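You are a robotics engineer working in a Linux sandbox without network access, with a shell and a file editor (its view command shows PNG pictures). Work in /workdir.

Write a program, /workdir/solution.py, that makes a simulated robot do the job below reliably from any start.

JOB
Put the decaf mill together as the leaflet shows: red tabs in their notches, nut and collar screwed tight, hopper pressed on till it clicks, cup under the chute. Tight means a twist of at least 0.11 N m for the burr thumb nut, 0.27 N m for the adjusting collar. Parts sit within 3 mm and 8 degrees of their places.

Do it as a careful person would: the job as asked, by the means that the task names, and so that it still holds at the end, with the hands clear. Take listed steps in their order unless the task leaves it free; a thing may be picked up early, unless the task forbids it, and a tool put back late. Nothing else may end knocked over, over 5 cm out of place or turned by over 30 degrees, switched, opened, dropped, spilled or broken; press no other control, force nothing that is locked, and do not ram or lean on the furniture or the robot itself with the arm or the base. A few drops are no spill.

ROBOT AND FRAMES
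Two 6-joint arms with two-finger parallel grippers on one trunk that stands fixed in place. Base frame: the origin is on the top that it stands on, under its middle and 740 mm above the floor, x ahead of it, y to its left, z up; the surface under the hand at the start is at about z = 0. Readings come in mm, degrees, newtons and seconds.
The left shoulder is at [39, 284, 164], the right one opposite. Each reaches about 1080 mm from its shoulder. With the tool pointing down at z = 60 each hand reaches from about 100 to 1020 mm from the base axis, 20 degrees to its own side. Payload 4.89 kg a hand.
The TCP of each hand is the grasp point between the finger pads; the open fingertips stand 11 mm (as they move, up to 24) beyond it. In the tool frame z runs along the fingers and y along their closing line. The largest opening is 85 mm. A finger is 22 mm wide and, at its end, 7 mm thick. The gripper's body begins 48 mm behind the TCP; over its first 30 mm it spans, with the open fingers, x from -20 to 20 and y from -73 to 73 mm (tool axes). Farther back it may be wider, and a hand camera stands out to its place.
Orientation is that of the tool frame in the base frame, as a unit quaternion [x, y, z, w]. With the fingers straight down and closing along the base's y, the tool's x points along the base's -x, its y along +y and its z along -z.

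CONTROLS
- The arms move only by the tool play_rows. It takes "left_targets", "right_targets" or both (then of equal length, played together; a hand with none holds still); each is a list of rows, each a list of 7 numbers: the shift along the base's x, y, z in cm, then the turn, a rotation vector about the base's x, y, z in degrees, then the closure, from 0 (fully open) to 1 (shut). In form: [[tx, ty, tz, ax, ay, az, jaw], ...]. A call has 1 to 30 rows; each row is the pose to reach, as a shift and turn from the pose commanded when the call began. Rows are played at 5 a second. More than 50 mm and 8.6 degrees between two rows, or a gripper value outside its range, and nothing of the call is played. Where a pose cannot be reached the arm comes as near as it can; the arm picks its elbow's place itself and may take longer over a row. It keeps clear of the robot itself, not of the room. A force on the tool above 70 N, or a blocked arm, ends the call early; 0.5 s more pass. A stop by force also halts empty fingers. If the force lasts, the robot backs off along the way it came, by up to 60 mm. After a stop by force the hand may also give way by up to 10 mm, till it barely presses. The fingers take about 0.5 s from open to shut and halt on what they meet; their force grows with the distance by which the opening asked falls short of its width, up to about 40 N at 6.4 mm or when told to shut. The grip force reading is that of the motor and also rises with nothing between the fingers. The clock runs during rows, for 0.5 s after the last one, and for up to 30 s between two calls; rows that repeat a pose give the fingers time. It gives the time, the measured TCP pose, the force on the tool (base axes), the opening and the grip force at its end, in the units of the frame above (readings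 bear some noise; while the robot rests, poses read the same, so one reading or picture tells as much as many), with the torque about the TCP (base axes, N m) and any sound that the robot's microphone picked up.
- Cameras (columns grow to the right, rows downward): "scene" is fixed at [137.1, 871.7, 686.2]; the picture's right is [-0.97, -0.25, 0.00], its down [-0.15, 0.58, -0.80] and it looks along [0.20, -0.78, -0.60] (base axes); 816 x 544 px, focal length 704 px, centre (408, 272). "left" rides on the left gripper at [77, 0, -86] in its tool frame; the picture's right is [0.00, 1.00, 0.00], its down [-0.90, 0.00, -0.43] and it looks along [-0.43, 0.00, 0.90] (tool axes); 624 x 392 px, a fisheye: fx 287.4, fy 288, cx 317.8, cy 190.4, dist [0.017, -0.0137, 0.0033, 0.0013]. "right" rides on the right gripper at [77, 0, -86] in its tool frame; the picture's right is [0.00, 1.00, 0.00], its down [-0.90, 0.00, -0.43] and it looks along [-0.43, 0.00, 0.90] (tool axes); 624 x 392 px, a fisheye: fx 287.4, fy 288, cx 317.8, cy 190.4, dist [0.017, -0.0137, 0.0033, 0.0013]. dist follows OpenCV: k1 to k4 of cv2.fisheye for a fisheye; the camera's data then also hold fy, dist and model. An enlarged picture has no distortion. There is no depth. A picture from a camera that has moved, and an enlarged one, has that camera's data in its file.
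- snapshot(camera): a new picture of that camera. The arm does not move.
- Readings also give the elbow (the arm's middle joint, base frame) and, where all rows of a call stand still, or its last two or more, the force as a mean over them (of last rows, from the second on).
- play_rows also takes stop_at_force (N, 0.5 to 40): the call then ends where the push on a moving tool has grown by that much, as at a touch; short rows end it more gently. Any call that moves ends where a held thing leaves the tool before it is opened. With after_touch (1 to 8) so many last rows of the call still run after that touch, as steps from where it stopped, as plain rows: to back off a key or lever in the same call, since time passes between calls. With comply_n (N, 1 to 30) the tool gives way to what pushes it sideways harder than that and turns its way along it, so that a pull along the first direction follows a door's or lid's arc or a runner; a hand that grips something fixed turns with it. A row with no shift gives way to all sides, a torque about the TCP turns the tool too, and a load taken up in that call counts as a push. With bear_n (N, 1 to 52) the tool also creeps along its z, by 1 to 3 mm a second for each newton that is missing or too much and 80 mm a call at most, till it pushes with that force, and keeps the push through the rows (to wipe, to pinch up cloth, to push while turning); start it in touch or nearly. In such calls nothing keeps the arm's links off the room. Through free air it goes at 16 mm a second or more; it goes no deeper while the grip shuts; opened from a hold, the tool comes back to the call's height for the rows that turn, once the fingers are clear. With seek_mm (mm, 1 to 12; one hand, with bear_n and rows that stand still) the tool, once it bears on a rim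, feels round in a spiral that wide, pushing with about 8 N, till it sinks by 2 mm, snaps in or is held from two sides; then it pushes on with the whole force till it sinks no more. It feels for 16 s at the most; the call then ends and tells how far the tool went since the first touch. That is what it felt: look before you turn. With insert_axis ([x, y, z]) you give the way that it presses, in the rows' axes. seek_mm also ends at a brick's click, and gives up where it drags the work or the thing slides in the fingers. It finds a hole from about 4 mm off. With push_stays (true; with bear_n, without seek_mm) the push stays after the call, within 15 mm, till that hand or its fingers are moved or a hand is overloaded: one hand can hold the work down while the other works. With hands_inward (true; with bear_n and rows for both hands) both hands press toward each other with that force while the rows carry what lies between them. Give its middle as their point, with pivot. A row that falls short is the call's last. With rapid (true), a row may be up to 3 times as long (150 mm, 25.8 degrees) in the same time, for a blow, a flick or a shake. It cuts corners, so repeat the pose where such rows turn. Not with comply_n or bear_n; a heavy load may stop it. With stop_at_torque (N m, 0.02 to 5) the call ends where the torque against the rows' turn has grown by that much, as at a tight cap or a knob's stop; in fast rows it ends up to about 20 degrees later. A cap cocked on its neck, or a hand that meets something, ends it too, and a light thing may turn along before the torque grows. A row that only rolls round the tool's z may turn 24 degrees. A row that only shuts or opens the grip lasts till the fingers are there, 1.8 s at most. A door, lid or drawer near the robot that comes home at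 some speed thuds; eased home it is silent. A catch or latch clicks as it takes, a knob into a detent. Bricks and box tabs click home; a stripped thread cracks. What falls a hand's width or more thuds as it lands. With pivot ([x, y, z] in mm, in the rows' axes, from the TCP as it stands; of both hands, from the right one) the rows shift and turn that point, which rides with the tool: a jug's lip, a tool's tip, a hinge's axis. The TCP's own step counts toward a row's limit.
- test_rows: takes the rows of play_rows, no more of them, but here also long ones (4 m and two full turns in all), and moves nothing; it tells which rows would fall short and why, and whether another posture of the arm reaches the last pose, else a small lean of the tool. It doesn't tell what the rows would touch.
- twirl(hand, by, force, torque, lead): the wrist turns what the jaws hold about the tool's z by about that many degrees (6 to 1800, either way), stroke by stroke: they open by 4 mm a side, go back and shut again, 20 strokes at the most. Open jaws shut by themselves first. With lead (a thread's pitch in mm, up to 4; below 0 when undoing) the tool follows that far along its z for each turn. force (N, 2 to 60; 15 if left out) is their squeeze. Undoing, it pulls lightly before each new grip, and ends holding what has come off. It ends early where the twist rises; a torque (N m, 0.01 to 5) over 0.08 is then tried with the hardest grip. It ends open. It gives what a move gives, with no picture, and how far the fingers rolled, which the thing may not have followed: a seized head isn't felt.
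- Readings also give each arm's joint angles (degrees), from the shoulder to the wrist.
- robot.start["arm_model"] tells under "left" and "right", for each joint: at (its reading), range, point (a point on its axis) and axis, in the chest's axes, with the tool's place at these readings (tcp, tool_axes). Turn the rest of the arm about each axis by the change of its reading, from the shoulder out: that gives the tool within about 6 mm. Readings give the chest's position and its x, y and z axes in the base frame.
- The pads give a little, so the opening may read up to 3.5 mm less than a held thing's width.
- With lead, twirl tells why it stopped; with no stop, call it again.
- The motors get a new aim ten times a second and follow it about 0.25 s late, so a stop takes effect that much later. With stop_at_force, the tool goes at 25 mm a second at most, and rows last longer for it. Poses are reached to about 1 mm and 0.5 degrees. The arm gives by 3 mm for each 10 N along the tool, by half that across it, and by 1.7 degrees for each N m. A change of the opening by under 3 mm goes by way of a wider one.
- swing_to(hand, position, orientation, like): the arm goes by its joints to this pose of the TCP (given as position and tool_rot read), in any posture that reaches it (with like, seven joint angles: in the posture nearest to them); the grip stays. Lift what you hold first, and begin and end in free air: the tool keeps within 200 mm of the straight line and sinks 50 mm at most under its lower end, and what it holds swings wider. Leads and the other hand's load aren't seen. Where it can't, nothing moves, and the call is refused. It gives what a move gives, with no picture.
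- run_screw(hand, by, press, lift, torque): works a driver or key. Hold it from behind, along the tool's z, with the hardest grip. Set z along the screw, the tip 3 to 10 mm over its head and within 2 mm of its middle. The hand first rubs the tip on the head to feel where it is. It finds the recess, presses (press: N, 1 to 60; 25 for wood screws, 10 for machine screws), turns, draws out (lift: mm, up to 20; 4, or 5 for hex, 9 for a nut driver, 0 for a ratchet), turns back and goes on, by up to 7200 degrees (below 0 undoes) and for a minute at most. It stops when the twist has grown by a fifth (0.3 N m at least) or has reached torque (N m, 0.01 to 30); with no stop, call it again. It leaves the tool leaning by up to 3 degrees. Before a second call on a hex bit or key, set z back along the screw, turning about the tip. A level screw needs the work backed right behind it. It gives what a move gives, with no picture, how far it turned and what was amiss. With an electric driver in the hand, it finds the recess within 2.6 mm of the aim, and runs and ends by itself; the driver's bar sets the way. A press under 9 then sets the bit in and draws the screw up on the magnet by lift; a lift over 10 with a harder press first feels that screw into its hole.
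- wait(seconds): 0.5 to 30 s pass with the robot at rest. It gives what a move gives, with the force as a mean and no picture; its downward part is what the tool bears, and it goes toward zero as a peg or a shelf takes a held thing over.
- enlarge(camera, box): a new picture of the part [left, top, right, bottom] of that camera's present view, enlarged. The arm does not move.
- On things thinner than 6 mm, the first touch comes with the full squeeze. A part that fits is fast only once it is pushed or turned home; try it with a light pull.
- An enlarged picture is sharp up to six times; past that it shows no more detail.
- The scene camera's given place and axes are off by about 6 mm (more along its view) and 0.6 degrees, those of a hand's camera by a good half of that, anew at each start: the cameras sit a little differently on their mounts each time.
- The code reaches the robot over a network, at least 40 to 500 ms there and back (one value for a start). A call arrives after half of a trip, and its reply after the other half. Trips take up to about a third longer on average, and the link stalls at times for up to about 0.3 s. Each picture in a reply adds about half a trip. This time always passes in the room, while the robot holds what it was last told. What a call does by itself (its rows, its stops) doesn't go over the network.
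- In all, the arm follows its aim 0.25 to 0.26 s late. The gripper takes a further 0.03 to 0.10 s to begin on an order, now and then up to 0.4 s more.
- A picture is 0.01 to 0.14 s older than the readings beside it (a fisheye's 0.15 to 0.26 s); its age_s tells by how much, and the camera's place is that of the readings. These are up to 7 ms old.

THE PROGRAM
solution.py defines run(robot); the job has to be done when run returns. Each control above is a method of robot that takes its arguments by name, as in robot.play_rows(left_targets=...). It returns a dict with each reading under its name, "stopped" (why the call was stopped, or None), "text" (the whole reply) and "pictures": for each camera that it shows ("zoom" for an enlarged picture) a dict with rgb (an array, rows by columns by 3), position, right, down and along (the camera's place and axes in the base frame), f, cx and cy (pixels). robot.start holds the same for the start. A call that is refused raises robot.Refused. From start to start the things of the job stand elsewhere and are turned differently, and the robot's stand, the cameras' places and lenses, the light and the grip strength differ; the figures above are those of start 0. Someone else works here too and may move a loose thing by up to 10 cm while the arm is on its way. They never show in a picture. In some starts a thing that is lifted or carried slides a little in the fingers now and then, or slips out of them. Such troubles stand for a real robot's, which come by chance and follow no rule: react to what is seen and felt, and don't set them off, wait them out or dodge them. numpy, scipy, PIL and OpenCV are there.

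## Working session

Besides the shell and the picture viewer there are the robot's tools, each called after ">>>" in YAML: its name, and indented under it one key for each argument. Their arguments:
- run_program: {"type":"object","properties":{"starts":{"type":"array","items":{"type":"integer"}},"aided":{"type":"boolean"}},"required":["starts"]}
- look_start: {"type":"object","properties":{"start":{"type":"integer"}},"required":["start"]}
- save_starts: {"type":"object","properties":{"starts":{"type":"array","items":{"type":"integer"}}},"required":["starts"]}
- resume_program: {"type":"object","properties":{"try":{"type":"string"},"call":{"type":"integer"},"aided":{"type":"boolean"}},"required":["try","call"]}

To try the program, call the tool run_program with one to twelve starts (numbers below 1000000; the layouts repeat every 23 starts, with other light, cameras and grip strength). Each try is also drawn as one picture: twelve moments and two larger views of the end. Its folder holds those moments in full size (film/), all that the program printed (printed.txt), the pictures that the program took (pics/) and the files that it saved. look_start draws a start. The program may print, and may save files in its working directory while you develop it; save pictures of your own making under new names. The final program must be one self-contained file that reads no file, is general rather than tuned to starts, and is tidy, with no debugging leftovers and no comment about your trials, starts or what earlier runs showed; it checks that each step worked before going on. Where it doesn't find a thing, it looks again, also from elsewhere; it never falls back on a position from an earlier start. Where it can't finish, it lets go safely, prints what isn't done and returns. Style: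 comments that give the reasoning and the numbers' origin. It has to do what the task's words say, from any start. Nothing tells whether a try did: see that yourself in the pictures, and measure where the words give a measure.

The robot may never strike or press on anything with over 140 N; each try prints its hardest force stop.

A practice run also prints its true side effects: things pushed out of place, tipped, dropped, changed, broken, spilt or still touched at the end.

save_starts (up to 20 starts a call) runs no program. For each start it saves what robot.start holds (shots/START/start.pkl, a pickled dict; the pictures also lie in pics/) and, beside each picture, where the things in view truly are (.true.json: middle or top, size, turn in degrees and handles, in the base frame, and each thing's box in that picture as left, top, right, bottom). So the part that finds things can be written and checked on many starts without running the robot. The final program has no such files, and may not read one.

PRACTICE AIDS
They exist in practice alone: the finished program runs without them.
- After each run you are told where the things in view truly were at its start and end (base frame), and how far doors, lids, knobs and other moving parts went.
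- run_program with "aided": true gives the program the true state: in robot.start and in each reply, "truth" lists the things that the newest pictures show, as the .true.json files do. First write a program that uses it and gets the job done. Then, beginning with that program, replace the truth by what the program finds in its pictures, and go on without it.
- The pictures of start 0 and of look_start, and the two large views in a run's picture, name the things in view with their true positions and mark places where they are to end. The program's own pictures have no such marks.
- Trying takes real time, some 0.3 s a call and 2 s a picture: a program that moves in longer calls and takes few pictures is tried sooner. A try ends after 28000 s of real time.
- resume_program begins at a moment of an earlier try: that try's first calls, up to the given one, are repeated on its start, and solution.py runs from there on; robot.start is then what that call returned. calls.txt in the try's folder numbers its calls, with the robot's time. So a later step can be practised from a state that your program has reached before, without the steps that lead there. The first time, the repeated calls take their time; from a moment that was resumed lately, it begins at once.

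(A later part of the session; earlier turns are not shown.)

```bash
cd /workdir; cat src/7_job.py
```

```text
# ---------------------------------------------------------------------------------------------
# The job. Each part is looked at, taken, brought over the mill, set in, driven home, let go of
# and looked at again. Whatever goes wrong on the way raises Trouble, and the step starts afresh.
# ---------------------------------------------------------------------------------------------

# Height of the foot where the thread takes, its pitch, and the twist to end with: a third or
# more above what the task calls tight (0.11 and 0.27 N m). Both threads are right-handed.
THREADS = {"nut": (164, 1.25, 0.17), "collar": (133, 2.0, 0.36)}
TRIES = 14  # for each part; one that lies upside down takes three
SEARCHES = 3  # a part that so many whole searches do not find is given up
LEAN_OVER, LEAN_UNDER = 58, 36  # how far the hand can lean at the table, its camera over or under it


class Grasp:
    """A hand that closes on a part to `width`; `local` is the tool's pose in the part's frame.

    Gripped askew, a part may turn between the pads till it is only `least` wide."""

    def __init__(self, hand, local, width, merit, least=np.inf):
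        self.hand, self.local, self.width, self.merit = hand, local, width, merit
        self.opening, self.least = min(width + 12, 85), min(width, least)

    def cramped(self, shape):
        """Whether the part would meet the links or the palm before the pads meet it."""
        points, boxes = self.local.inverse()(shape.hull)[:, None], finger_boxes(self.width)
        return np.all((points > boxes[:, 0] + 3) & (points < boxes[:, 1] - 3), axis=-1).any()

    def on(self, part, ground):
        """The tool's pose, and by how much it had to be drawn back to clear the blocks of the ground."""
        tool = part @ self.local
        tips = np.vstack([tool([(x, side * (gap / 2 + y), tip_reach(gap)) for x in (-11, 0, 11) for y in (-1, 9)
                                for side in (-1, 1)]) for gap in (self.width, self.opening)])
        backs = np.arange(0, 30, 0.5)
        clear = np.min([block.distance(tips - backs[:, None, None] * tool.axis).min(axis=1)
                        for block in ground], axis=0)
        back = min(backs[clear >= 1.4], default=backs[-1])
        return tool.shifted(-back * tool.axis), back


class Job:
    def __init__(self, robot):
        self.rig = Rig(robot)
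        self.scene = Scene(self.rig)
        self.failed = []  # hand and tool pose of grasps that led to trouble
        self.hand, self.grasp = None, None  # the hand at work, and its latest grasp
        self.unsure = False  # after any trouble, things may no longer be where they were seen
        self.handled = False  # whether the part in question has been touched yet
        self.lost_at_mill = False  # and whether it was over the mill when that went wrong

    def run(self):
        for name, part in PARTS.items():
            if not self.persist(name):
                break  # the parts after it would cover its place
            print(f"{part.title}: in place")
            for _ in range(3):
                if "hopper" in self.scene.fitted and not self.rig.latched:
                    with contextlib.suppress(Trouble):
                        self.click_again()
        for hand in HANDS:
            with contextlib.suppress(Trouble):
                self.rig.withdraw(hand)
        missing = [part.title for name, part in PARTS.items() if name not in self.scene.fitted]
        if "hopper" in self.scene.fitted and not self.rig.latched:
            missing.append("the hopper's click")
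        print("Not done: " + ", ".join(missing) if missing else "The mill is put together.")

    def persist(self, name):
        """Work at a part till it is in place; gives whether it is."""
        self.failed, self.handled, self.lost_at_mill = [], False, False
        searches = 0
        for _ in range(TRIES):
            try:
                if self.mount(name):
                    return True
            except Trouble as trouble:
                print(f"{PARTS[name].title}: {trouble}")
                self.unsure = True
                self.recover()
                searches += isinstance(trouble, Unseen)
                if searches == SEARCHES:
                    break
        return False

    def mount(self, name):
        """Gives True when the part is in place, False if it has only been freed or turned over so far."""
        scene = self.scene
        if self.unsure or name not in scene.at:
            scene.seek(name, self.handled, self.lost_at_mill)
            self.unsure = False
        try:
            lay = self.take(name)
        except Crowded:
            self.move_neighbour(name)
            return False
        if angle(lay.axis, Z) > STANDING:
            self.lift()
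            self.set_down()
            return False
        if name == "cup":
            self.lift()
            self.serve()
        else:
            if not (self.begun(name, lay) and self.goes_in(name)):
                self.lift()
                self.set_in(name)
            self.drive_home(name)
        self.let_go()
        # The clear hopper hardly shows on the mill, but its click says that it is in its place.
        if not (name == "hopper" or scene.inspect(self.hand, name) or scene.inspect(other(self.hand), name)):
            raise Trouble("it is not seen to sit in its place")
        scene.fitted.append(name)
        scene.note_mill(scene.mill)
        return True

    def move_neighbour(self, name):
        """Take away the loose part that is nearest to one that no hand can get at."""
        at = self.scene.at
        hull = at[name](PARTS[name].shape.hull)
        gap, nearest = min(((self.rig.room[near][0].distance(hull).min(), near) for near in at if near != name),
                           default=(np.inf, None))
        if gap > 35:  # a finger and its links need no more
            raise Trouble("no hand can get at it")
        self.take(nearest)
        self.lift()
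        self.set_down()

    def begun(self, name, pose):
        """Whether a part is on its way into its place, so that it must not be pulled at."""
        off = pose.p - self.scene.place_of(name).p
        return norm(off[:2]) < 3 and angle(pose.axis, Z) < 6 and pose.p[2] < PARTS[name].entry - 1.5

    def recover(self):
        """Empty the hand, without dropping what it holds, and bring it up into free air."""
        rig, hand = self.rig, self.hand
        if hand is None:
            return
        self.lost_at_mill = self.handled and norm((rig.tool(hand).p - self.scene.mill.p)[:2]) < 130
        for attempt in range(4):
            with contextlib.suppress(Trouble):
                rig.call("wait", seconds=1.0)  # for what has fallen to come to rest
                if rig.held[hand] and rig.gap(hand) > self.grasp.least - 5 and attempt < 3:
                    name, pose = rig.held[hand][0], rig.tool(hand) @ rig.held[hand][1]
                    if attempt == 2:  # no free spot can be reached: down, till it rests on something
                        rig.line(hand, rig.tool(hand).shifted(-Z * pose.p[2]), 4, stop_at_force=3)
                    elif not self.begun(name, pose):
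                        self.lift()
                        return self.set_down()
                return self.let_go()

    # --- taking a part

    def ways_to_grip(self, name, hand):
        """Grasps for a part that stands."""
        part, grasps = PARTS[name], []
        # Next to the mill the hand must lean away from it, and with the cup away from the chute.
        # Next to a board's edge it helps to grip with one side of the pads. Leaning pads grip with
        # their lower side, unless the upper one would then meet what the part stands against.
        styles = [(0, 0), (-56, -6)] + [(way * lean, way * aside) for way in (1, -1)
                                        for lean, aside in ((0, 5), (14, 6), (28, 6), (42, 6), (28, -2))]
        for lean, aside in [(lean, 0) for lean in (18, 30, 45, 60, -30, -45, -60)] if name == "cup" else styles:
            R = DOWN @ turn(-lean * Y)
            crossing = (part.tips + (11 - abs(aside)) * abs(np.sin(np.radians(lean))) * (name != "cup")) * Z
            grip = Pose(crossing - R @ (aside, 0, tip_reach(part.width)), R)
            merit = -abs(lean) / 5 - abs(aside) / 2 - 9 * (lean * aside < 0)
            if name == "cup":
                grip = grip.shifted(10 * (Z + grip.axis))
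                merit += self.cup_route(hand, grip)[0]
            # The ring is best held with a tab toward the camera, which can then check its turn.
            grasps += [Grasp(hand, turned @ grip, part.width, merit + 5 * abs(turned.R[1, 0]) * (name == "ring"))
                       for turned in spun(range(0, 360, 15))]
        return grasps

    def ways_to_pick_up(self, name, hand):
        """Grasps for a part that has fallen over.

        It is turned back about the closing line, so the tool leans away from where the top is to
        go. Where there is no room for that, any other grasp can at least take it to a free spot."""
        part, pose, grasps = PARTS[name], self.scene.at[name], []
        needed, hull = self.turning_over(name, pose.axis), pose(part.shape.hull)
        flat = pose(part.waist)[2] - hull[:, 2].min() < 0.7 * part.shape.radius
        for skew, lean, side in itertools.product(range(0, 360, 15), (0, 15, 27, 36, 46, 56), (0, 180)):
            R = turn((heading(pose.axis) + skew) * Z) @ turn(lean * Y) @ upright(side)
            depth, along = min(part.shape.radius / 3, 8), R[:, 1] @ pose.axis
            if skew % 90 == 0 and abs(along) > 0.85:  # by its ends: flat on the pads, which are 37 mm long
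                R, depth = swing(R[:, 1], along * pose.axis) @ R, min(depth, 32 - part.shape.radius)
            across = (hull - pose(part.waist)) @ R[:, 1]
            width = np.ptp(across)
            # Leaning pads reach a part that lies flat with their lower side.
            aside = 6 * np.sign(R[2, 0]) * (lean > 20 and flat)
            local = (aside, (across.min() + across.max()) / 2, depth - tip_reach(width))
            tool = pose.inverse() @ Pose(pose(part.waist) + R @ local, R)
            if skew == 0 or pose.axis[2] < -0.97 and abs(R[:, 1] @ pose.axis) < 0.06:
                turned = min(lean + (LEAN_OVER if side else LEAN_UNDER), needed)
                grasps.append(Grasp(hand, tool, 2 * part.shape.radius, turned - needed - abs(lean - needed / 2) / 10))
            elif width < 81:
                merit = -needed - lean / 10 - 10 * abs(np.sin(np.radians(2 * skew)))
                grasps.append(Grasp(hand, tool, width, merit, least=min(part.shape.height, 2 * part.shape.radius)))
        return [grasp for grasp in grasps if not grasp.cramped(part.shape)]

    @staticmethod
    def turning_over(name, axis):
        """How far a fallen part is turned in one go: it falls the last 15 degrees by itself. One
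        that is upside down is laid on its side first, unless it is too flat to lie there."""
        shape, tilt = PARTS[name].shape, angle(axis, Z)
        # The collar's weight is 13 of its 18 mm up. Let go of between 65 and 89 degrees, it rocks back
        # with enough swing to land on its head, so it is stood on its edge, just past the square.
        if name == "collar" and tilt > 145:
            return tilt - 93
        return min(tilt - 15, 80 if shape.height > 1.15 * shape.radius else 112)

    def approach(self, name, tool):
        """Poses on the way to a grasp: over it, where the last picture is taken, and at it."""
        clear = tip_reach(0) + 4 - np.min((self.scene.at[name](PARTS[name].shape.hull) - tool.p) @ tool.axis)
        poses = [tool.shifted(-back * tool.axis) for back in (clear + 16, clear, clear / 2, 0)]
        return [poses[0].shifted(Z * rise) for rise in (70, 35)] + poses

    def ground(self, name):
        """What the fingertips must stay off. In its place, a part leaves them less room than the
        blocks would ask for, but enough."""
        pose = self.scene.at[name]
        return self.scene.slabs() if pose.p[2] < 100 or self.begun(name, pose) else self.scene.solids()

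    def choose_grasp(self, name, preferred=None):
        """The grasp that best combines its own merit with room, depth and a wrist in mid range."""
        rig, part, pose, ground = self.rig, PARTS[name], self.scene.at[name], self.ground(name)
        ways = self.ways_to_pick_up if angle(pose.axis, Z) > STANDING else self.ways_to_grip
        grasps = [grasp for hand in HANDS for grasp in ways(name, hand)]
        for grasp in grasps:
            grasp.merit += 2 * np.tanh(pose.p[1] * MIRROR[grasp.hand][1] / 100) + 5 * (grasp.hand == preferred) - sum(
                8 * np.exp(-norm(turn_of(pose.R @ grasp.local.R @ R.T)) / 40)
                for hand, R in self.failed if hand == grasp.hand)
        best, chosen = -np.inf, None
        for grasp in sorted(grasps, key=lambda grasp: -grasp.merit):
            if grasp.merit <= best:
                break
            tool, back = grasp.on(pose, ground)
            merit = grasp.merit - 25 * back / (part.shape.height - part.tips)
            if merit > best and back < 0.6 * (part.shape.height - part.tips):
                around = {"carried": hand_balls(grasp.opening),
                          "ignore": (name, "stack") if pose.p[2] > 100 else (name,)}
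                room = rig.rate(grasp.hand, self.approach(name, tool), partner=False, floor=-15, **around).min()
                room = min(room, rig.way_up(grasp.hand, tool, **around)[0]) if room > 1 else room
                merit += min(room - 10, 0) - abs(joints_for(grasp.hand, tool)[5]) / 60 if room > 1 else -np.inf
                best, chosen = (merit, grasp) if merit > best else (best, chosen)
        if chosen is None:
            raise Crowded("no hand can get at it")
        return chosen

    def take(self, name):
        """Close a hand on the part, where it lies; gives its pose."""
        rig, scene, pictures, hand = self.rig, self.scene, {}, None
        for attempt in range(9):
            grasp = self.choose_grasp(name, hand)
            self.hand = hand = grasp.hand
            if hand not in pictures:  # a hand goes only by what its own camera has seen
                pictures[hand] = scene.examine(hand, name)
                continue
            self.grasp, way = grasp, self.approach(name, grasp.on(scene.at[name], self.ground(name))[0])
            self.failed.append((hand, way[0].R))
            rig.travel(hand, way[0], way)
            rig.grip(hand, grasp.opening)
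            # The hand may come down 2 mm off, so it wants that much room from the guard, if it is to be had.
            if rig.allows(hand, way + [way[-1].shifted(off) for off in circle(2 * (attempt < 5), 0, 4)]):
                break
        else:
            raise Trouble("the arm cannot get down to it")
        rig.glide(hand, way[2], stop_at_force=6)
        scene.confirm(hand, name, pictures[hand])
< truncated lines 271-287 >
...entre the part between them and set it square
            held = held.turned(swing(held.axis, held.axis * [1, 0, 1]), held(PARTS[name].middle))
            held = Pose(held.p * [1, 0, 1], held.R)
        rig.held[hand] = name, held
        scene.forget(name)
        return pose

    def lift(self):
        """Raise the held part clear of the table's things, or of the mill if it is over that."""
        rig, hand = self.rig, self.hand
        tool = rig.tool(hand)
        foot = (tool @ rig.held[hand][1]).p
        local = self.scene.mill.inverse()(foot)
        if foot[2] > 100 and norm(local[:2]) < 80:
            rig.glide(hand, tool.shifted(Z * max(self.scene.top() + 22 - foot[2], 1)), 8, stop_at_force=12)
        elif foot[2] < 70 and norm(local[:2] - (HOLDER, 0)) < 24:  # from under the chute
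            rig.glide(hand, tool.shifted(Z * (PARTS["cup"].seat + RIDGE + 3 - foot[2])), 4)
            rig.glide(hand, rig.tool(hand).shifted(self.scene.mill.R[:, 0] * (HOLDER + 30 - local[0])), 8)
        elif rig.line(hand, tool.shifted(12 * unit(Z - tool.axis)), 6):  # a leaning hand also draws back
            raise Trouble("it does not come up")
        rig.rise(hand)

    def look_in_hand(self):
        """See how the part sits in the fingers: as it was gripped, unless another pose, slid or
        swung between the pads, fits clearly better."""
        rig, hand = self.rig, self.hand
        name, held = rig.held[hand]
        part = PARTS[name]
        picture = rig.photo(hand, (rig.tool(hand) @ held)(part.middle), part.shape.span + 10)
        tool = picture.tool
        found = fit([picture], part.shape, tool @ held, [2, 2, 2, 1.5, 1.5, 0.01], (1.5, 1, 0.6))
        pads = Z * (tip_reach(rig.gap(hand)) - 6)
        stances = [tool @ held.turned(turn(swung * Y), pads) for swung in range(-30, 31, 3)]
        slides = np.array([(x, 0, z) for x in np.arange(-8, 8.1, 0.8) for z in np.arange(-6, 12.1, 1.5)]) @ tool.R.T
        for _, pose in best_places([picture], part.shape, stances, slides, 0.7, 3, 2):
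            slid = fit([picture], part.shape, pose, [2, 2, 2, 2, 2, 0.01], (1.5, 1, 0.6))
            found = slid if slid.support > found.support + 0.08 else found
        if found.support < 0.8 * part.shape.clear:
            raise Trouble("it is not seen in the fingers")
        seen = tool.inverse() @ (name == "ring" and with_tabs_seen([picture], found.pose) or found.pose)
        # One picture places it to a millimetre, and so did its grasp: where they agree, take the mean.
        agree = norm(seen.p - held.p) < 2.5 and norm(turn_of(seen.R @ held.R.T)) < 2
        rig.held[hand] = name, held.toward(seen, 0.5) if agree else seen

    @staticmethod
    def way_out(tool):
        return [tool.shifted(rise * Z - 25 * tool.axis) for rise in (0, 35, 70)]

    def let_go(self):
        """Open a little and draw the fingers back into free air."""
        rig, hand = self.rig, self.hand
        held, rig.held[hand] = rig.held[hand], None
        rig.grip(hand, min(max(rig.gap(hand), self.grasp.width if self.grasp else 0) + 8, 85))
        tool = rig.tool(hand)
        if tool.p[2] < rig.floor:
            rig.line(hand, self.way_out(tool)[0], 8)
        elif self.scene.mill and norm((tool.p - self.scene.mill.p)[:2]) < 80:
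            top = max(self.scene.top(), (tool @ held[1]).p[2] + PARTS[held[0]].shape.height if held else 0)
            rig.glide(hand, tool.shifted(Z * max(top + 45 - tool.p[2], 1)), 8)
        rig.rise(hand)

    def free_spot(self, tool, size):
        """A roomy, level spot nearby for a part of this size. `tool` is the tool's pose when the
        part rests on the origin; gives its pose at the spot."""
        rig, scene, hand = self.rig, self.scene, self.hand
        spots, rim = scene.on_ground(grid((330, 0, 0), (210, 350), 35)), circle(size + 18, 0, 12)
        spots = spots[[np.ptp(scene.on_ground(spot + rim)[:, 2]) == 0 and spot[2] < 10 for spot in spots]]
        space = np.min([block.distance(spots + 5 * Z) for block in MAST + FEET + sum(rig.room.values(), [])], axis=0)
        merit = np.minimum(space, 130) - np.linalg.norm(spots - rig.tool(hand).p, axis=1) / 10
        ranked = [spots[k] for k in np.argsort(-merit) if space[k] > size + 15]
        for enough in (14, 4):
            for spot in ranked:
                options = [Pose(spot) @ turned @ tool for turned in spun(range(0, 360, 30))]
                room = np.min([rig.rate(hand, [option.shifted(rise * Z) for option in options], partner=False,
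                                        floor=-20, carried=hand_balls(rig.gap(hand) + 8))
                               for rise in (0, 50, 110)], axis=0)
                if room.max() > enough:
                    options = list(itertools.compress(options, room > enough))
                    return options[np.argmin(rig.effort(hand, options))]
        raise Trouble("there is no free spot to put it down")

    def set_down(self):
        """Put the held part on a free spot of the table, turned toward upright as far as the
        hand can lean."""
        rig, scene, hand = self.rig, self.scene, self.hand
        name, held = rig.held[hand]
        part, tool = PARTS[name], rig.tool(hand)
        level = swing(tool.R[:, 1], tool.R[:, 1] * [1, 1, 0]) @ tool.R
        axis = level @ held.axis
        most = self.turning_over(name, axis) if angle(axis, Z) > STANDING else angle(axis, Z)
        ways = [turn(sign * share * level[:, 1]) @ level for share in np.linspace(0, most, 12) for sign in (-1, 1)]
        R = min((R for R in ways
                 if angle(R[:, 2], -Z) < 1 + (LEAN_OVER if R[2, 0] > 0 else LEAN_UNDER) or R is ways[0]),
                key=lambda R: angle(R @ held.axis, Z) + angle(R[:, 2], -Z) / 20)
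        goal = self.free_spot(Pose(part.shape.resting(R @ held.axis).p - R @ held.p, R), part.shape.span)
        rig.travel(hand, goal.shifted(16 * Z), [goal])
        rig.line(hand, goal.shifted(-8 * Z), 2, stop_at_force=3)
        pose = rig.tool(hand) @ held
        self.let_go()
        settled = Z if angle(pose.axis, Z) < 75 else unit(pose.axis * [1, 1, 0])
        scene.note(name, part.shape.resting(settled).shifted(scene.on_ground(pose(part.middle)[None])[0]))

    # --- at the mill

    def foot(self):
        """Where the held part's foot is, in the mill's frame."""
        return (self.scene.mill.inverse() @ self.rig.tool(self.hand) @ self.rig.held[self.hand][1]).p

    def tool_for(self, foot, spin):
        """The tool pose that holds the part upright, with its foot at this place of the mill's frame."""
        return self.scene.mill @ Pose(foot, turn(spin * Z)) @ self.rig.held[self.hand][1].inverse()

    def set_in(self, name):
        """Lower the part into its place till it rests there, or on the start of its thread."""
        rig, scene, hand, part = self.rig, self.scene, self.hand, PARTS[name]
        height = scene.top() + 24
        for _ in range(3):
            # From 55 mm aside the camera looks past the part, nearly straight down on the seat.
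            spins = np.array([0, 180]) if name == "ring" else np.arange(0, 360, 15)
            overs = [self.tool_for(height * Z, spin) for spin in spins]
            views = [over.shifted(15 * Z - 55 * unit(over.R[:, 0] * [1, 1, 0])) for over in overs]
            room = np.min([rig.rate(hand, tools, partner=False, ignore=("stack",)) for tools in
                           (overs, views, [self.tool_for(part.entry * Z, spin) for spin in spins])], axis=0)
            if room.max() < 3:
                raise Trouble("it cannot be brought over the mill as it is held")
            # With the wrist near the middle of its range, it can turn both ways.
            best = np.argmax([min(clear, 16) - abs(joints_for(hand, over)[5]) / 30 if clear >= 3 else -99
                              for clear, over in zip(room, overs)])
            spin = spins[best]
            rig.travel(hand, views[best], [self.tool_for(part.seat * Z, spin + way) for way in (-90, 0, 90)])
            scene.look_at_mill(hand)
            rig.glide(hand, self.tool_for(height * Z, spin), 15)
            self.look_in_hand()
            if self.lower(name, spin):
                return
            self.lift()
        raise Trouble("it does not go into its place")

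    def press(self, force, rows=8, **options):
        """Bear straight down; gives how far the part sank."""
        before = self.foot()[2]
        self.rig.bear(self.hand, force, [self.rig.tool(self.hand)] * rows, **options)
        return before - self.foot()[2]

    def holds(self):
        """Whether the part withstands a light pull: 5 mm up would take some 15 N."""
        return bool(self.rig.line(self.hand, self.rig.tool(self.hand).shifted(5 * Z), 1, stop_at_force=4))

    def goes_in(self, name):
        """Bear down lightly till the part sinks no more; is it then where it should be?"""
        part = PARTS[name]
        goal = THREADS[name][0] if name in THREADS else part.seat + 3 * (name == "hopper")
        while self.press(7, int(np.clip(8 + self.foot()[2] - goal, 8, 30))) > 1 and self.foot()[2] > goal + 1:
            pass
        # A part that has missed its fit stands 4 mm too high at least; a threaded one only 2 to 3.
        return part.seat - 3.5 < self.foot()[2] < goal + 2.3 and (name not in THREADS or self.holds())

    def lower(self, name, spin):
        rig, hand, part = self.rig, self.hand, PARTS[name]
        if self.foot()[2] > 172 and part.entry < 160:  # a wide part first passes over the shaft
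            rig.glide(hand, self.tool_for(171 * Z, spin), 8, stop_at_force=8)
        rig.line(hand, self.tool_for((part.entry + 4) * Z, spin), 5, stop_at_force=8)
        if self.foot()[2] > part.entry + 7:
            return False
        rig.settle(hand, self.tool_for((part.entry + 4) * Z, spin))
        if name == "lid":  # at 3 mm a second, as a knock on its rim unlatches the hopper
            rig.line(hand, self.tool_for((part.seat - 1) * Z, spin), 0.6, stop_at_force=2)
        if self.goes_in(name):
            return True
        self.press(9, seek_mm=3)
        for way in (5, -10, 15, -20) if name == "ring" else ():  # its tabs may rest beside their notches
            if self.foot()[2] > part.seat + 2.3:
                tool, foot = rig.tool(hand), self.scene.mill(self.foot())
                rig.bear(hand, 5, [tool.turned(turn(degrees * Z), foot) for degrees in np.linspace(0, way, abs(way))])
        return self.goes_in(name)

    def drive_home(self, name):
        if name in THREADS:
            self.screw(name)
        for force in (12, 18, 24) if name in ("hopper", "lid") else ():
            if not self.rig.latched:
                self.press(force)
        if name == "hopper" and not self.rig.latched:
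            raise Trouble("it does not click home")

    def click_again(self):
        """A push from aside can unlatch the hopper. Press it home with the fingertips: on its rim
        or, shut, on the knob of its lid."""
        rig, scene = self.rig, self.scene
        opening = 0 if "lid" in scene.fitted else 68
        place = scene.mill.p + Z * (scene.top() + tip_reach(opening) + 12)
        ways = [(hand, Pose(place, upright(yaw))) for hand in HANDS for yaw in range(0, 360, 30)]
        merit = [min(rig.rate(hand, [tool], partner=False, ignore=("stack",))[0], 25) + (hand == self.hand)
                 for hand, tool in ways]
        hand, tool = ways[np.argmax(merit)]
        rig.travel(hand, tool.shifted(30 * Z), [tool])
        rig.grip(hand, opening)
        rig.glide(hand, tool, 8, stop_at_force=5)
        rig.settle(hand, tool)
        rig.bear(hand, 13, [rig.tool(hand)] * 14)
        rig.glide(hand, tool.shifted(30 * Z), 8)

    def screw(self, name):
        rig, hand, part = self.rig, self.hand, PARTS[name]
        start, pitch, torque = THREADS[name]
        tool = rig.tool(hand)
        # The wrist turns about its own axis, which must be the thread's; else grip the part anew.
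        true = Pose([*self.scene.mill.p[:2], self.foot()[2] + part.tips + tip_reach(part.width)],
                    swing(tool.axis, -Z) @ tool.R)
        if norm(true.p - tool.p) > 1.8 or angle(tool.axis, -Z) > 2:
            rig.grip(hand, part.width + 10)
            rig.glide(hand, true, 3)
            rig.settle(hand, true)
        for _ in range(int((start - part.seat) / pitch / 2) + 3):
            stopped = rig.call("twirl", hand=hand, by=720, force=25, torque=torque, lead=pitch)
            rig.jaw[hand] = 1 - rig.gap(hand) / 85
            if "rose to the torque" in (stopped or ""):
                return
        raise Trouble("it does not come tight")

    # --- the cup

    def cup_route(self, hand, grip):
        """The best way to bring the cup under the chute, with the tool at `grip` in the cup's frame:
        its merit, the cup's spin, and the places in the mill's frame that its foot passes.

        It comes down beside the chute and goes in 3 mm over the holder's ridge, which is 5 mm under
        the chute's lip."""
        home, routes, tools = np.array([HOLDER, 0, PARTS["cup"].seat]), [], []
        over = home + (RIDGE + 3) * Z
        entries = (112, 0), (104, 30), (104, -30), (82, 46), (82, -46)
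        for aside, entry in itertools.product(range(-60, 61, 15), entries):
            spin = aside - heading(-grip.axis)
            way = np.array([(*entry, 120), (*entry, 70), (*entry, over[2]), over, home])
            routes.append((-(abs(aside) + abs(entry[1])) / 40, spin, way))
            tools += [self.scene.mill @ Pose(foot, turn(spin * Z)) @ grip for foot in way]
            tools += self.way_out(tools[-1])
        room = self.rig.rate(hand, tools, carried=hand_balls(PARTS["cup"].width + 8), partner=False, floor=0,
                             ignore=("cup",)).reshape(len(routes), -1).min(axis=1)
        return max(((merit + min(clear, 8) if clear > 1 else -np.inf, spin, way)
                    for (merit, spin, way), clear in zip(routes, room)), key=lambda route: route[0])

    def serve(self):
        rig, scene, hand = self.rig, self.scene, self.hand
        scene.look_at_holder(hand)
        self.look_in_hand()
        merit, spin, way = self.cup_route(hand, rig.held[hand][1].inverse())
        if merit == -np.inf:
            raise Trouble("it cannot be brought under the chute as it is held")
        rig.travel(hand, self.tool_for(way[0], spin), [self.tool_for(foot, spin) for foot in way])
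        self.look_in_hand()
        for foot in way[1:4]:
            rig.glide(hand, self.tool_for(foot, spin), 5, stop_at_force=6)
        rig.settle(hand, self.tool_for(way[3], spin))
        rig.line(hand, self.tool_for(way[4] - 4 * Z, spin), 1.5, stop_at_force=3)
        # Caught on the ridge's edge, it slides down with a push; from its top the way is felt for.
        for feeling in ({}, {"seek_mm": 4}):
            if self.foot()[2] > way[4][2] + RIDGE / 2:
                self.press(8, **feeling)


def run(robot):
    Job(robot).run()
```

```bash
cd /workdir; cat src/2a_shape.py src/2b_parts.py; cat src/3_vision.py
```

```text
# ---------------------------------------------------------------------------------------------
# Shapes. All sizes are in mm, measured on enlarged pictures of the parts; z = 0 is the foot.
# ---------------------------------------------------------------------------------------------

class Shape:
    """Turned sections, plus straight edges and boxes, with the edges that they show to an eye.

    sections: outlines of (radius, z) corners, which hide what lies behind them
    rims:     circles (radius, z) that show as edges
    walls:    (radius, z, radius, z) of cylinders and cones whose outline shows
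    lines:    straight edges, as two points;  boxes: (low corner, high corner), which hide too"""

    GRID = 0.25

    def __init__(self, sections=(), rims=(), walls=(), lines=(), boxes=()):
        self.sections, self.rims, self.walls = list(sections), list(rims), list(walls)
        self.lines, self.boxes = list(lines), [np.array(b, float) for b in boxes]
        self.corners = np.array([c for s in self.sections for c in s] + self.rims or [(0, 0)], float)
        self.radius, self.height = self.corners.max(axis=0)
        self.hull = np.vstack([circle(radius, z, 24) for radius, z in self.corners])
        # The least share of its edges that a true match shows; clear plastic has faint ones.
        self.clear = 0.35 if self.sections or self.lines else 0.17
        solid = np.zeros((int(self.height / self.GRID) + 6, int(self.radius / self.GRID) + 4), np.uint8)
        for section in self.sections:
            cv2.fillPoly(solid, [np.round(np.array(section) / self.GRID + [0, 2]).astype(np.int32)], 1)
        self.solid = cv2.erode(solid, np.ones((5, 5), np.uint8)) > 0  # so that no edge hides itself
        points, tangents = [], []
        for number, (radius, z) in enumerate(self.rims):
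            points.append(circle(radius, z, int(24 + 2 * radius), start=number))
            tangents.append(np.cross(Z, points[-1]) / radius)
        for ends in self.lines:
            points.append(self._along(*np.array(ends, float)))
            tangents.append(np.tile(unit(np.subtract(ends[1], ends[0])), (len(points[-1]), 1)))
        self.fixed = np.vstack(points), np.vstack(tangents)
        self.span = np.linalg.norm(self.fixed[0] - Z * self.height / 2, axis=1).max()

    @staticmethod
    def _along(a, b):
        count = int(np.clip(norm(b - a) / 2, 3, 24))
        return a + (b - a) * (np.arange(count)[:, None] + 0.5) / count

    def hides(self, points, eye):
        """Which points (in the shape's frame) lie behind the shape."""
        hidden = hidden_by(self.boxes, points, eye)
        if self.sections and len(points):
            rays = unit(eye - points)
            # March along each ray through the ball that holds the sections.
            low = min(z for section in self.sections for _, z in section)
            middle, size = Z * (low + self.height) / 2, np.hypot(self.radius, (self.height - low) / 2)
            nearest = np.sum((middle - points) * rays, axis=1)
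            way = np.maximum(nearest - size, 0.4)[:, None] + np.arange(0, 2 * size, 0.9)
            x, y, z = (points[:, k, None] + way * rays[:, k, None] for k in range(3))
            rows = np.clip(z / self.GRID + 2.5, 0, self.solid.shape[0] - 1).astype(int)
            columns = np.minimum(np.hypot(x, y) / self.GRID + 0.5, self.solid.shape[1] - 1).astype(int)
            hidden |= self.solid[rows, columns].any(axis=1)
        return hidden

    def edges(self, eye, most=9999):
        """Points and tangents of all the edges that an eye (in the shape's frame) sees."""
        points, tangents = ([part] for part in self.fixed)
        out, bearing = np.hypot(eye[0], eye[1]) + 1e-6, np.arctan2(eye[1], eye[0])
        for r0, z0, r1, z1 in self.walls:
            # A cone's outline is where the ray from the eye touches it.
            cosine = (r0 + (r1 - r0) / (z1 - z0) * (eye[2] - z0)) / out
            for a in bearing + np.arccos(cosine) * np.array([-1, 1]) if abs(cosine) < 0.95 else ():
                radial = np.array([np.cos(a), np.sin(a), 0])
                ends = r0 * radial + z0 * Z, r1 * radial + z1 * Z
                points.append(self._along(*ends))
                tangents.append(np.tile(unit(ends[1] - ends[0]), (len(points[-1]), 1)))
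        total = sum(map(len, points))
        some = np.linspace(0, total - 1, min(total, most)).astype(int)
        points, tangents = np.vstack(points)[some], np.vstack(tangents)[some]
        endways = np.abs(np.sum(unit(eye - points) * tangents, axis=1)) > 0.97
        keep = ~self.hides(points, eye) & ~endways
        return points[keep], tangents[keep]

    def resting(self, axis):
        """Its pose when it lies on z = 0 with its axis this way and its middle over the origin."""
        radii, heights = self.corners.T
        lowest = np.min(heights * axis[2] - radii * np.hypot(axis[0], axis[1]))
        return Pose([*(-axis[:2] * self.height / 2), -lowest], swing(Z, axis))


def tip_reach(gap):
    """How far the fingertips stand beyond the TCP at an opening (found by touching the table)."""
    return float(np.interp(gap, [0, 17, 34, 51, 68.7, 85], [24.0, 24.1, 22.8, 20.5, 16.5, 10.8]))


def finger_boxes(gap):
    """The pads, their backs, the links and the palm, in the tool frame, a little too large."""
    tip, inner = tip_reach(gap), gap / 2
    boxes = [((-20, -40, -80), (20, 40, -46))]
    for side in (-1, 1):
        for half, y0, y1, z0, z1 in ((11.5, inner - 0.3, inner + 8, tip - 39, tip + 0.7),
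                                     (9, inner, inner + 14, tip - 45, tip - 5),
                                     (20, min(inner, inner / 2 + 7), inner + 32, -48, tip - 36),
                                     (20, min(inner, 14), inner + 32, -60, -48)):
            boxes.append(((-half, min(side * y0, side * y1), z0), (half, max(side * y0, side * y1), z1)))
    return np.array(boxes, float)



def tube(inner, outer, z0, z1):
    return [(inner, z0), (outer, z0), (outer, z1), (inner, z1)]


class Part:
    """shape:  as it stands on the table, the way up that it is fitted
    skin:   a circle (radius, z) within it, where its colour is read
    colour: its lightness and warmth against the table's (see `tone`), and their spreads
    grip:   height of the fingertips above its foot, and the opening that it then reads
    entry:  height of its foot above the table where it meets the close fit that guides it
    seat:   height of its foot above the table once it is on the mill"""

    def __init__(self, title, shape, skin, colour, grip, entry, seat):
        self.title, self.shape, self.entry, self.seat = title, shape, entry, seat
        self.skin = circle(*skin, count=10)
        self.tone, self.tone_spread = np.reshape(colour, (2, 2))
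        self.tips, self.width = grip
        self.middle = Z * shape.height / 2
        outline = shape.rims + [end for wall in shape.walls for end in (wall[:2], wall[2:])]
        widest = [z for radius, z in outline if radius > shape.radius - 1.2]
        self.waist = Z * (min(widest) + max(widest)) / 2  # the middle of its widest band


PARTS = {  # in the leaflet's order
    "sweeper": Part("grounds sweeper", Shape(
        [tube(4.3, 21.5, 0, 2.6), tube(4.3, 8, 0, 13.7)],
        [(21.6, 0.8), (21.6, 2.3), (8, 13.5), (4.35, 13.7), (5.5, 0)], [(8, 6, 8, 13.5)]),
        skin=(14, 1.5), colour=(0, -0.13, 0.25, 0.06), grip=(7.5, 15.7), entry=167, seat=125),
    "cone": Part("cone burr", Shape(
        [[(4.3, 0), (15, 0), (14, 9.5), (8.7, 18), (4.3, 18)]],
        [(15.1, 0.3), (8.7, 18), (4.35, 18), (4.35, 0)], [(15.1, 0, 14, 9.5), (14, 9.5, 8.7, 18)]),
        skin=(9, 7), colour=(-0.6, -0.18, 0.3, 0.09), grip=(3, 28), entry=167, seat=139),
    "nut": Part("burr thumb nut", Shape(
        [[(4.2, 0), (9.4, 0), (9.4, 11), (8, 13.2), (4, 14.4), (0, 14.6), (0, 11), (4.2, 11)]],
        [(9.4, 0.1), (9.1, 10.9), (7.9, 13.2), (4.3, 0)], [(9.4, 0, 9.4, 11)]),
        skin=(5, 7), colour=(-0.25, 0.55, 0.4, 0.15), grip=(3.5, 18.4), entry=167, seat=157),
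    "ring": Part("ring burr", Shape(
        [tube(17, 22.4, 0, 35.6), tube(17, 27.4, 5.6, 10.7)],
        [(22.3, 35.2), (16.9, 35.6), (27.4, 10.6), (27.4, 5.8), (22.3, 0.4), (16.9, 0)], [(22.4, 11, 22.4, 35)]),
        skin=(20, 20), colour=(-0.96, -0.15, 0.3, 0.1), grip=(18, 43.6), entry=136, seat=131),
    "collar": Part("adjusting collar", Shape(
        [tube(28.3, 29.9, 0, 17.6), tube(23, 29.9, 13.7, 17.6)],
        [(29.9, 17.4), (23, 17.5), (29.9, 0.3), (23, 13.7), (28.3, 0)], [(29.9, 0, 29.9, 17.4)]),
        skin=(27, 16), colour=(-0.05, -0.15, 0.45, 0.09), grip=(6, 59.4), entry=153, seat=129),
    "seal": Part("hopper seal", Shape(
        [tube(22.7, 27.5, 1, 8), tube(23.6, 26.6, 0, 9)],
        [(27.6, 7.8), (27.6, 0.8), (26.8, 9), (23.6, 9.1), (22.9, 1)], [(27.6, 1, 27.6, 8)]),
        skin=(24.6, 5), colour=(-0.5, 0.82, 0.35, 0.22), grip=(2.5, 53.5), entry=167, seat=147),
    "hopper": Part("small hopper", Shape(  # clear plastic: it hides nothing
        [], [(39.9, 71.7), (37.1, 71.6), (39.9, 37.8), (37.1, 37.8), (23.1, 13.7), (25.8, 0), (23.1, 0.3)],
        [(39.9, 38, 39.9, 72), (25.8, 14, 39.9, 38), (25.8, 0, 25.8, 14)]),
        skin=(31, 27), colour=(-0.55, 0.1, 0.2, 0.1), grip=(50, 79.5), entry=167, seat=156),
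    "lid": Part("small hopper lid", Shape(
        [tube(0, 36, 0, 7), tube(0, 41, 6.7, 9.2), tube(0, 11, 7, 26.5)],
        [(41.1, 9.1), (41.1, 7.4), (11, 25.6), (36, 0.5)], [(11, 9.5, 11, 25.6)]),
        skin=(25, 7), colour=(-0.9, -0.19, 0.35, 0.07), grip=(13, 22.4), entry=228, seat=221),
    "cup": Part("grounds cup", Shape(
        [tube(25.6, 27, 0, 55), tube(0, 27, 0, 1.6)],
        [(26.9, 55), (25.9, 55), (27.1, 1.6), (25.6, 1.6), (25.7, 0)], [(27.1, 1.5, 27.1, 55)]),
        skin=(26, 30), colour=(-0.42, -0.11, 0.28, 0.12), grip=(30, 53.2), entry=20, seat=14),
}
TAB = (27.5, 3.0, 17)  # the ring's two red tabs, on its y axis: radius, height, width in degrees

# The mill's frame: origin on the table under the shaft, x toward the chute, notches on the y axis.
PLATE, BODY = ((-60, -54.3, 0), (128, 54.3, 14)), ((-55, -50, 0), (45, 50, 125))
CHUTE = ((40, -13, 83), (77, 13, 121))
OUTLINE = Shape(  # the edges of plate and chute; those of the body are rounded
    lines=[((x, -48, z), (x, 48, z)) for x in (-60, 128) for z in (1, 13.2)]
    + [((x, s * 54.3, z), (x + 86, s * 54.3, z)) for x in (-54, 36) for s in (-1, 1) for z in (1, 13.2)]
    + [((46, s * 12.7, 119), (75.5, s * 12.7, 98)) for s in (-1, 1)] + [((75.5, -12, 98), (75.5, 12, 98))],
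    boxes=[np.add(box, [[0.5, 0.5, 0], [-0.5, -0.5, -1]]) for box in (PLATE, BODY)])
HOLDER = 82.0  # from the shaft to the middle of the cup's place, within a half-round ridge
RIDGE = 6  # its height; it leaves the cup 1.6 mm of play
# The plate's edges round the cup's place, seen from there.
APRON = Shape(lines=[((46, -48, z), (46, 48, z)) for z in (-13, -0.8)]
              + [((-36, s * 54.3, z), (40, s * 54.3, z)) for s in (-1, 1) for z in (-13, -0.8)],
              boxes=[((-140, -53.8, -13.5), (45.5, 53.8, -1))]
              + [np.subtract(box, (HOLDER, 0, 14)) for box in (BODY, CHUTE)])


def mill_shape(fitted=(), outline=False):
    """The burr seat and shaft with the parts now on them; with `outline` also plate and chute."""
    sections = [tube(23, 28, 124.8, 136.1), [(0, 125), (4, 125), (4, 165.8), (2.8, 167), (0, 167)]]
    rims, walls = [(23, 136.1), (27.95, 136.1), (2.85, 167), (28, 124.8)], [(4, 135, 4, 155)]
    lines = [((x, s * 23.2, 136.1), (x, s * 27.2, 136.1)) for x in (-5, 5) for s in (-1, 1)]
    for part in (PARTS[name] for name in fitted if name != "cup"):
        sections += [np.add(section, (0, part.seat)) for section in part.shape.sections]
        rims += [(radius, z + part.seat) for radius, z in part.shape.rims]
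        walls += [np.add(wall, (0, part.seat, 0, part.seat)) for wall in part.shape.walls]
    return Shape(sections, rims, walls, lines + OUTLINE.lines * outline, OUTLINE.boxes)


# The boards that most parts lie on, and the leaflet: an easel whose face, with its printed grid,
# leans back at 59 degrees from the middle of its lower edge.
BOARD_BOX = ((-125, -105, 0), (125, 105, 8))
BOARD = Shape(lines=[((s * 125, -100, 7), (s * 125, 100, 7)) for s in (-1, 1)]
              + [((-120, s * 105, 7), (120, s * 105, 7)) for s in (-1, 1)])
FACE, FACE_BOX = Pose(R=turn(-59 * Y)), ((0, -212, -165), (308, 212, 3))
LEAFLET = Shape(lines=[FACE([(up, -202, 0), (up, 202, 0)]) for up in (0, 8, 95, 183, 271)]
                + [FACE([(8, y, 0), (271, y, 0)]) for y in (-210, -202, -101, 0, 101, 202, 210)])

# ---------------------------------------------------------------------------------------------
# Seeing: the edges of a shape are laid over enlarged pictures and moved till they match.
# ---------------------------------------------------------------------------------------------

def camera_pose(data):
    axes = np.column_stack([data["right"], data["down"], data["along"]])
    return Pose(data["position"], Rotation.from_matrix(axes).as_matrix())


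class Picture:
    """An enlarged picture of a hand camera: a plain pinhole view."""

    def __init__(self, data, hand, mounts, tool, gap):
        self.hand, self.mounts, self.tool, self.gap = hand, mounts, tool, gap
        self.stated = camera_pose(data)
        self.f = data["f"]
        self.centre = np.array([data["cx"], data["cy"]]) - 0.5  # array indices count pixel middles
        self.rgb = np.asarray(data["rgb"])[..., :3]
        self.size = np.array(self.rgb.shape[1::-1])
        self.open = np.ones(self.rgb.shape[:2], np.uint8)  # 0 where known things block the view
        self.shed()

    def shed(self):
        """Drop what has been worked out from it, which takes ten times its own memory."""
        self._slopes, self.fields = (None, None), {}

    def blank(self, points):
        """Leave out of searches the part of the picture that these points span."""
        pixels, depth = self.project(points)
        if np.any(depth > 20):
            cv2.fillConvexPoly(self.open, cv2.convexHull(np.clip(pixels[depth > 20], -9000, 9000).astype(np.int32)), 0)
        self.shed()

    @property
    def eye(self):
        return self.stated @ self.mounts[self.hand]

    def project(self, points):
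        """Pixels and depths of points of the base frame."""
        q = self.eye.inverse()(points)
        depth = np.maximum(q[..., 2], 1.0)
        return self.centre + self.f * q[..., :2] / depth[..., None], depth

    def shows(self, points, margin=4):
        pixels, depth = self.project(points)
        inside = (depth > 30) & np.all((pixels > margin) & (pixels < self.size - margin), axis=-1)
        local = self.tool.inverse()
        return inside & ~hidden_by(finger_boxes(self.gap), local(points), local(self.eye.p))

    def colours(self, points):
        return sample(self.rgb, self.project(points)[0]).astype(float)

    def slopes(self, sigma):
        """Gradients (x and y of each colour), scaled so that a clean edge reads as its step.

        They are of the logarithm, so that edges count alike on black and on white parts and in
        any light; the 25 added keeps the grain of the darkest pixels from counting."""
        soft = cv2.GaussianBlur(np.log(self.rgb.astype(np.float32) + 25), (0, 0), sigma)
        return [cv2.Sobel(soft, -1, 1 - k, k, scale=np.hypot(sigma, 1.0) * np.sqrt(2 * np.pi) / 8) for k in (0, 1)]

    def contrast(self, pixels, normals, blur):
        """How strong an edge runs square to `normals` at `pixels`; slanting ones count less."""
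        sigma = 2 ** (round(2 * np.log2(max(blur, 1.0))) / 2)
        if self._slopes[0] != sigma:  # they are large: keep one set, as integers
            self._slopes = sigma, [(4096 * slope).astype(np.int16) for slope in self.slopes(sigma)]
        gx, gy = (sample(slope, pixels) / np.float32(4096) for slope in self._slopes[1])
        nx, ny = (normals[..., k, None].astype(np.float32) for k in (0, 1))
        across = np.sqrt(np.mean((gx * nx + gy * ny) ** 2, axis=-1))
        along = np.sqrt(np.mean((gy * nx - gx * ny) ** 2, axis=-1))
        return np.maximum(across - 0.7 * along, 0)


def sample(image, pixels):
    flat = np.asarray(pixels, np.float32).reshape(-1, 2)
    rows = np.resize(flat, (-(-len(flat) // 512) or 1, 512, 2))  # remap wants a 2-D map
    values = cv2.remap(image, rows, None, cv2.INTER_LINEAR, borderMode=cv2.BORDER_REPLICATE)
    return values.reshape(-1, *image.shape[2:])[:len(flat)].reshape(np.shape(pixels)[:-1] + image.shape[2:])


def hidden_by(boxes, points, eye):
    """Which points have one of the boxes (low corner, high corner) between them and the eye."""
    hidden = np.zeros(np.shape(points)[:-1], bool)
    rays = eye - points
    rays = np.where(np.abs(rays) < 1e-6, 1e-6, rays)
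    for low, high in boxes:
        a, b = (low - points) / rays, (high - points) / rays
        enter, leave = np.minimum(a, b).max(axis=-1), np.maximum(a, b).min(axis=-1)
        hidden |= (leave > np.maximum(enter, 0)) & (enter < 1)
    return hidden


def visible_edges(picture, shape, pose, covers=()):
    """The shape's edge points that the picture shows: their places and their normals in pixels."""
    eye = picture.eye.p
    points, tangents = shape.edges(pose.inverse()(eye))
    points, tangents = pose(points), tangents @ pose.R.T
    keep = picture.shows(points)
    for cover, place in covers:
        keep &= ~cover.hides(place.inverse()(points), place.inverse()(eye))
    points, tangents = points[keep], tangents[keep]
    along = unit(picture.project(points + 0.1 * tangents)[0] - picture.project(points)[0])
    return points, along[:, ::-1] * [1, -1]


FAINT = 0.06  # an edge of this contrast (6 % in brightness) counts half


class Match:
    """For each visible edge point of a shape, the three best picture edges within `reach` mm."""

    def __init__(self, picture, shape, pose, reach, covers=()):
        self.picture, self.sure = picture, False
        points, self.normals = visible_edges(picture, shape, pose, covers)
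        self.local = pose.inverse()(points)
        self.pixels, depth = picture.project(points)
        self.grain = float(np.mean(depth)) / picture.f if len(depth) else 1.0  # mm a pixel
        span = max(reach / self.grain, 2.5)
        steps = np.linspace(-span, span, 21)
        across = self.normals[:, None]
        strength = np.zeros((0, len(steps)))
        if len(points):
            strength = picture.contrast(self.pixels[:, None] + steps[:, None] * across, across, span / 7)
        before, here, after = strength[:, :-2], strength[:, 1:-1], strength[:, 2:]
        peaks = np.where((here > before) & (here >= after), here, 0)
        between = 0.5 * (after - before) / np.maximum(2 * here - before - after, 1e-6)
        places = steps[1:-1] + np.clip(between, -1, 1) * (steps[1] - steps[0])
        best = np.argsort(-peaks, axis=1)[:, :3]
        peaks = np.take_along_axis(peaks, best, 1)
        self.offsets = np.take_along_axis(places, best, 1)
        self.trust = peaks ** 2 / (peaks ** 2 + FAINT ** 2) * np.sqrt(peaks / (peaks[:, :1] + 1e-6))

    def misfit(self, pose, slack):
        """Each point's way (mm) to its likeliest edge, the weight of that, and how it moves."""
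        points = pose(self.local)
        pixels, depth = self.picture.project(points)
        moved = np.sum((pixels - self.pixels) * self.normals, axis=1)
        gaps = (self.offsets - moved[:, None]) * self.grain
        width = np.inf if self.sure else max(slack, 0.8 * self.grain)
        weights = self.trust * np.exp(-0.5 * (gaps / width) ** 2)
        rows, best = np.arange(len(gaps)), weights.argmax(axis=1)
        outward = np.sum((pixels - self.picture.centre) * self.normals, axis=1) / self.picture.f
        slope = np.column_stack([self.normals, -outward]) @ self.picture.eye.R.T
        slope *= (self.grain * self.picture.f / depth)[:, None]
        return gaps[rows, best], weights[rows, best], points, slope

    def settled(self, pose):
        """Keep only the edges that `pose` matches, and hold to them however the pose changes."""
        gaps, weights, points, _ = self.misfit(pose, 0.2)
        self.pixels, self.sure = self.picture.project(points)[0], True
        self.offsets, self.trust = gaps[:, None] / self.grain, weights[:, None]
        return self


class Fit:
    """A fitted pose, and the share of the shape's edges that the pictures bear out."""

    def __init__(self, shape, pose, matches):
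        self.pose, self.matches = pose, matches
        shares = np.concatenate([m.misfit(pose, 0.25)[1] for m in matches])
        self.support = float(shares.sum() / (len(shares) + 5))
        self.merit = float(np.sum(shares - 1.15 * shape.clear))  # to rank poses by: missing edges cost


def improve(matches, pose, prior, spread, slack, with_mount=False):
    """One Gauss-Newton step. `spread` is how far the pose may be off `prior` beforehand: mm along
    its own x, y, z, then degrees about them. With `with_mount` the camera's mount is fitted too;
    the task says that it is off by some 3 mm, more along the view, and 0.35 degrees."""
    mounts, hand = matches[0].picture.mounts, matches[0].picture.hand
    stiffness = 1 / np.array([*spread, 2.5, 2.5, 6, 0.35, 0.35, 0.35], float) ** 2
    off = [(pose.p - prior.p) @ pose.R, turn_of(prior.R.T @ pose.R), mounts[hand].p, turn_of(mounts[hand].R)]
    normal, pull = np.diag(stiffness), -stiffness * np.concatenate(off)
    for match in matches:
        gaps, weights, points, slope = match.misfit(pose, slack)
        rows = np.hstack([sign * way @ frame.R for frame, sign in ((pose, 1), (match.picture.eye, -with_mount))
                          for way in (slope, np.radians(np.cross(points - frame.p, slope)))])
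        # Neighbouring points err alike: a picture is worth about 60 independent ones.
        weights = weights * min(1, 60 / max(len(gaps), 1)) / max(slack, match.grain) ** 2
        normal += rows.T @ (rows * weights[:, None])
        pull += rows.T @ (gaps * weights)
    step = np.linalg.solve(normal, pull)
    if with_mount:
        mounts[hand] = mounts[hand] @ Pose(step[6:9], turn(step[9:]))
    return pose @ Pose(step[:3], turn(step[3:6]))


def fit(pictures, shape, pose, spread, reaches=(2.4, 1.2, 0.6), covers=(), prior=None):
    """Robust least squares from `pose`, searching ever nearer to the edges."""
    prior = prior or pose
    for reach in reaches:
        matches = [Match(p, shape, pose, reach, covers) for p in pictures]
        for slack in reach * np.array([0.6, 0.5, 0.4, 0.3, 0.3]):
            pose = improve(matches, pose, prior, spread, slack)
    return Fit(shape, pose, matches)
```

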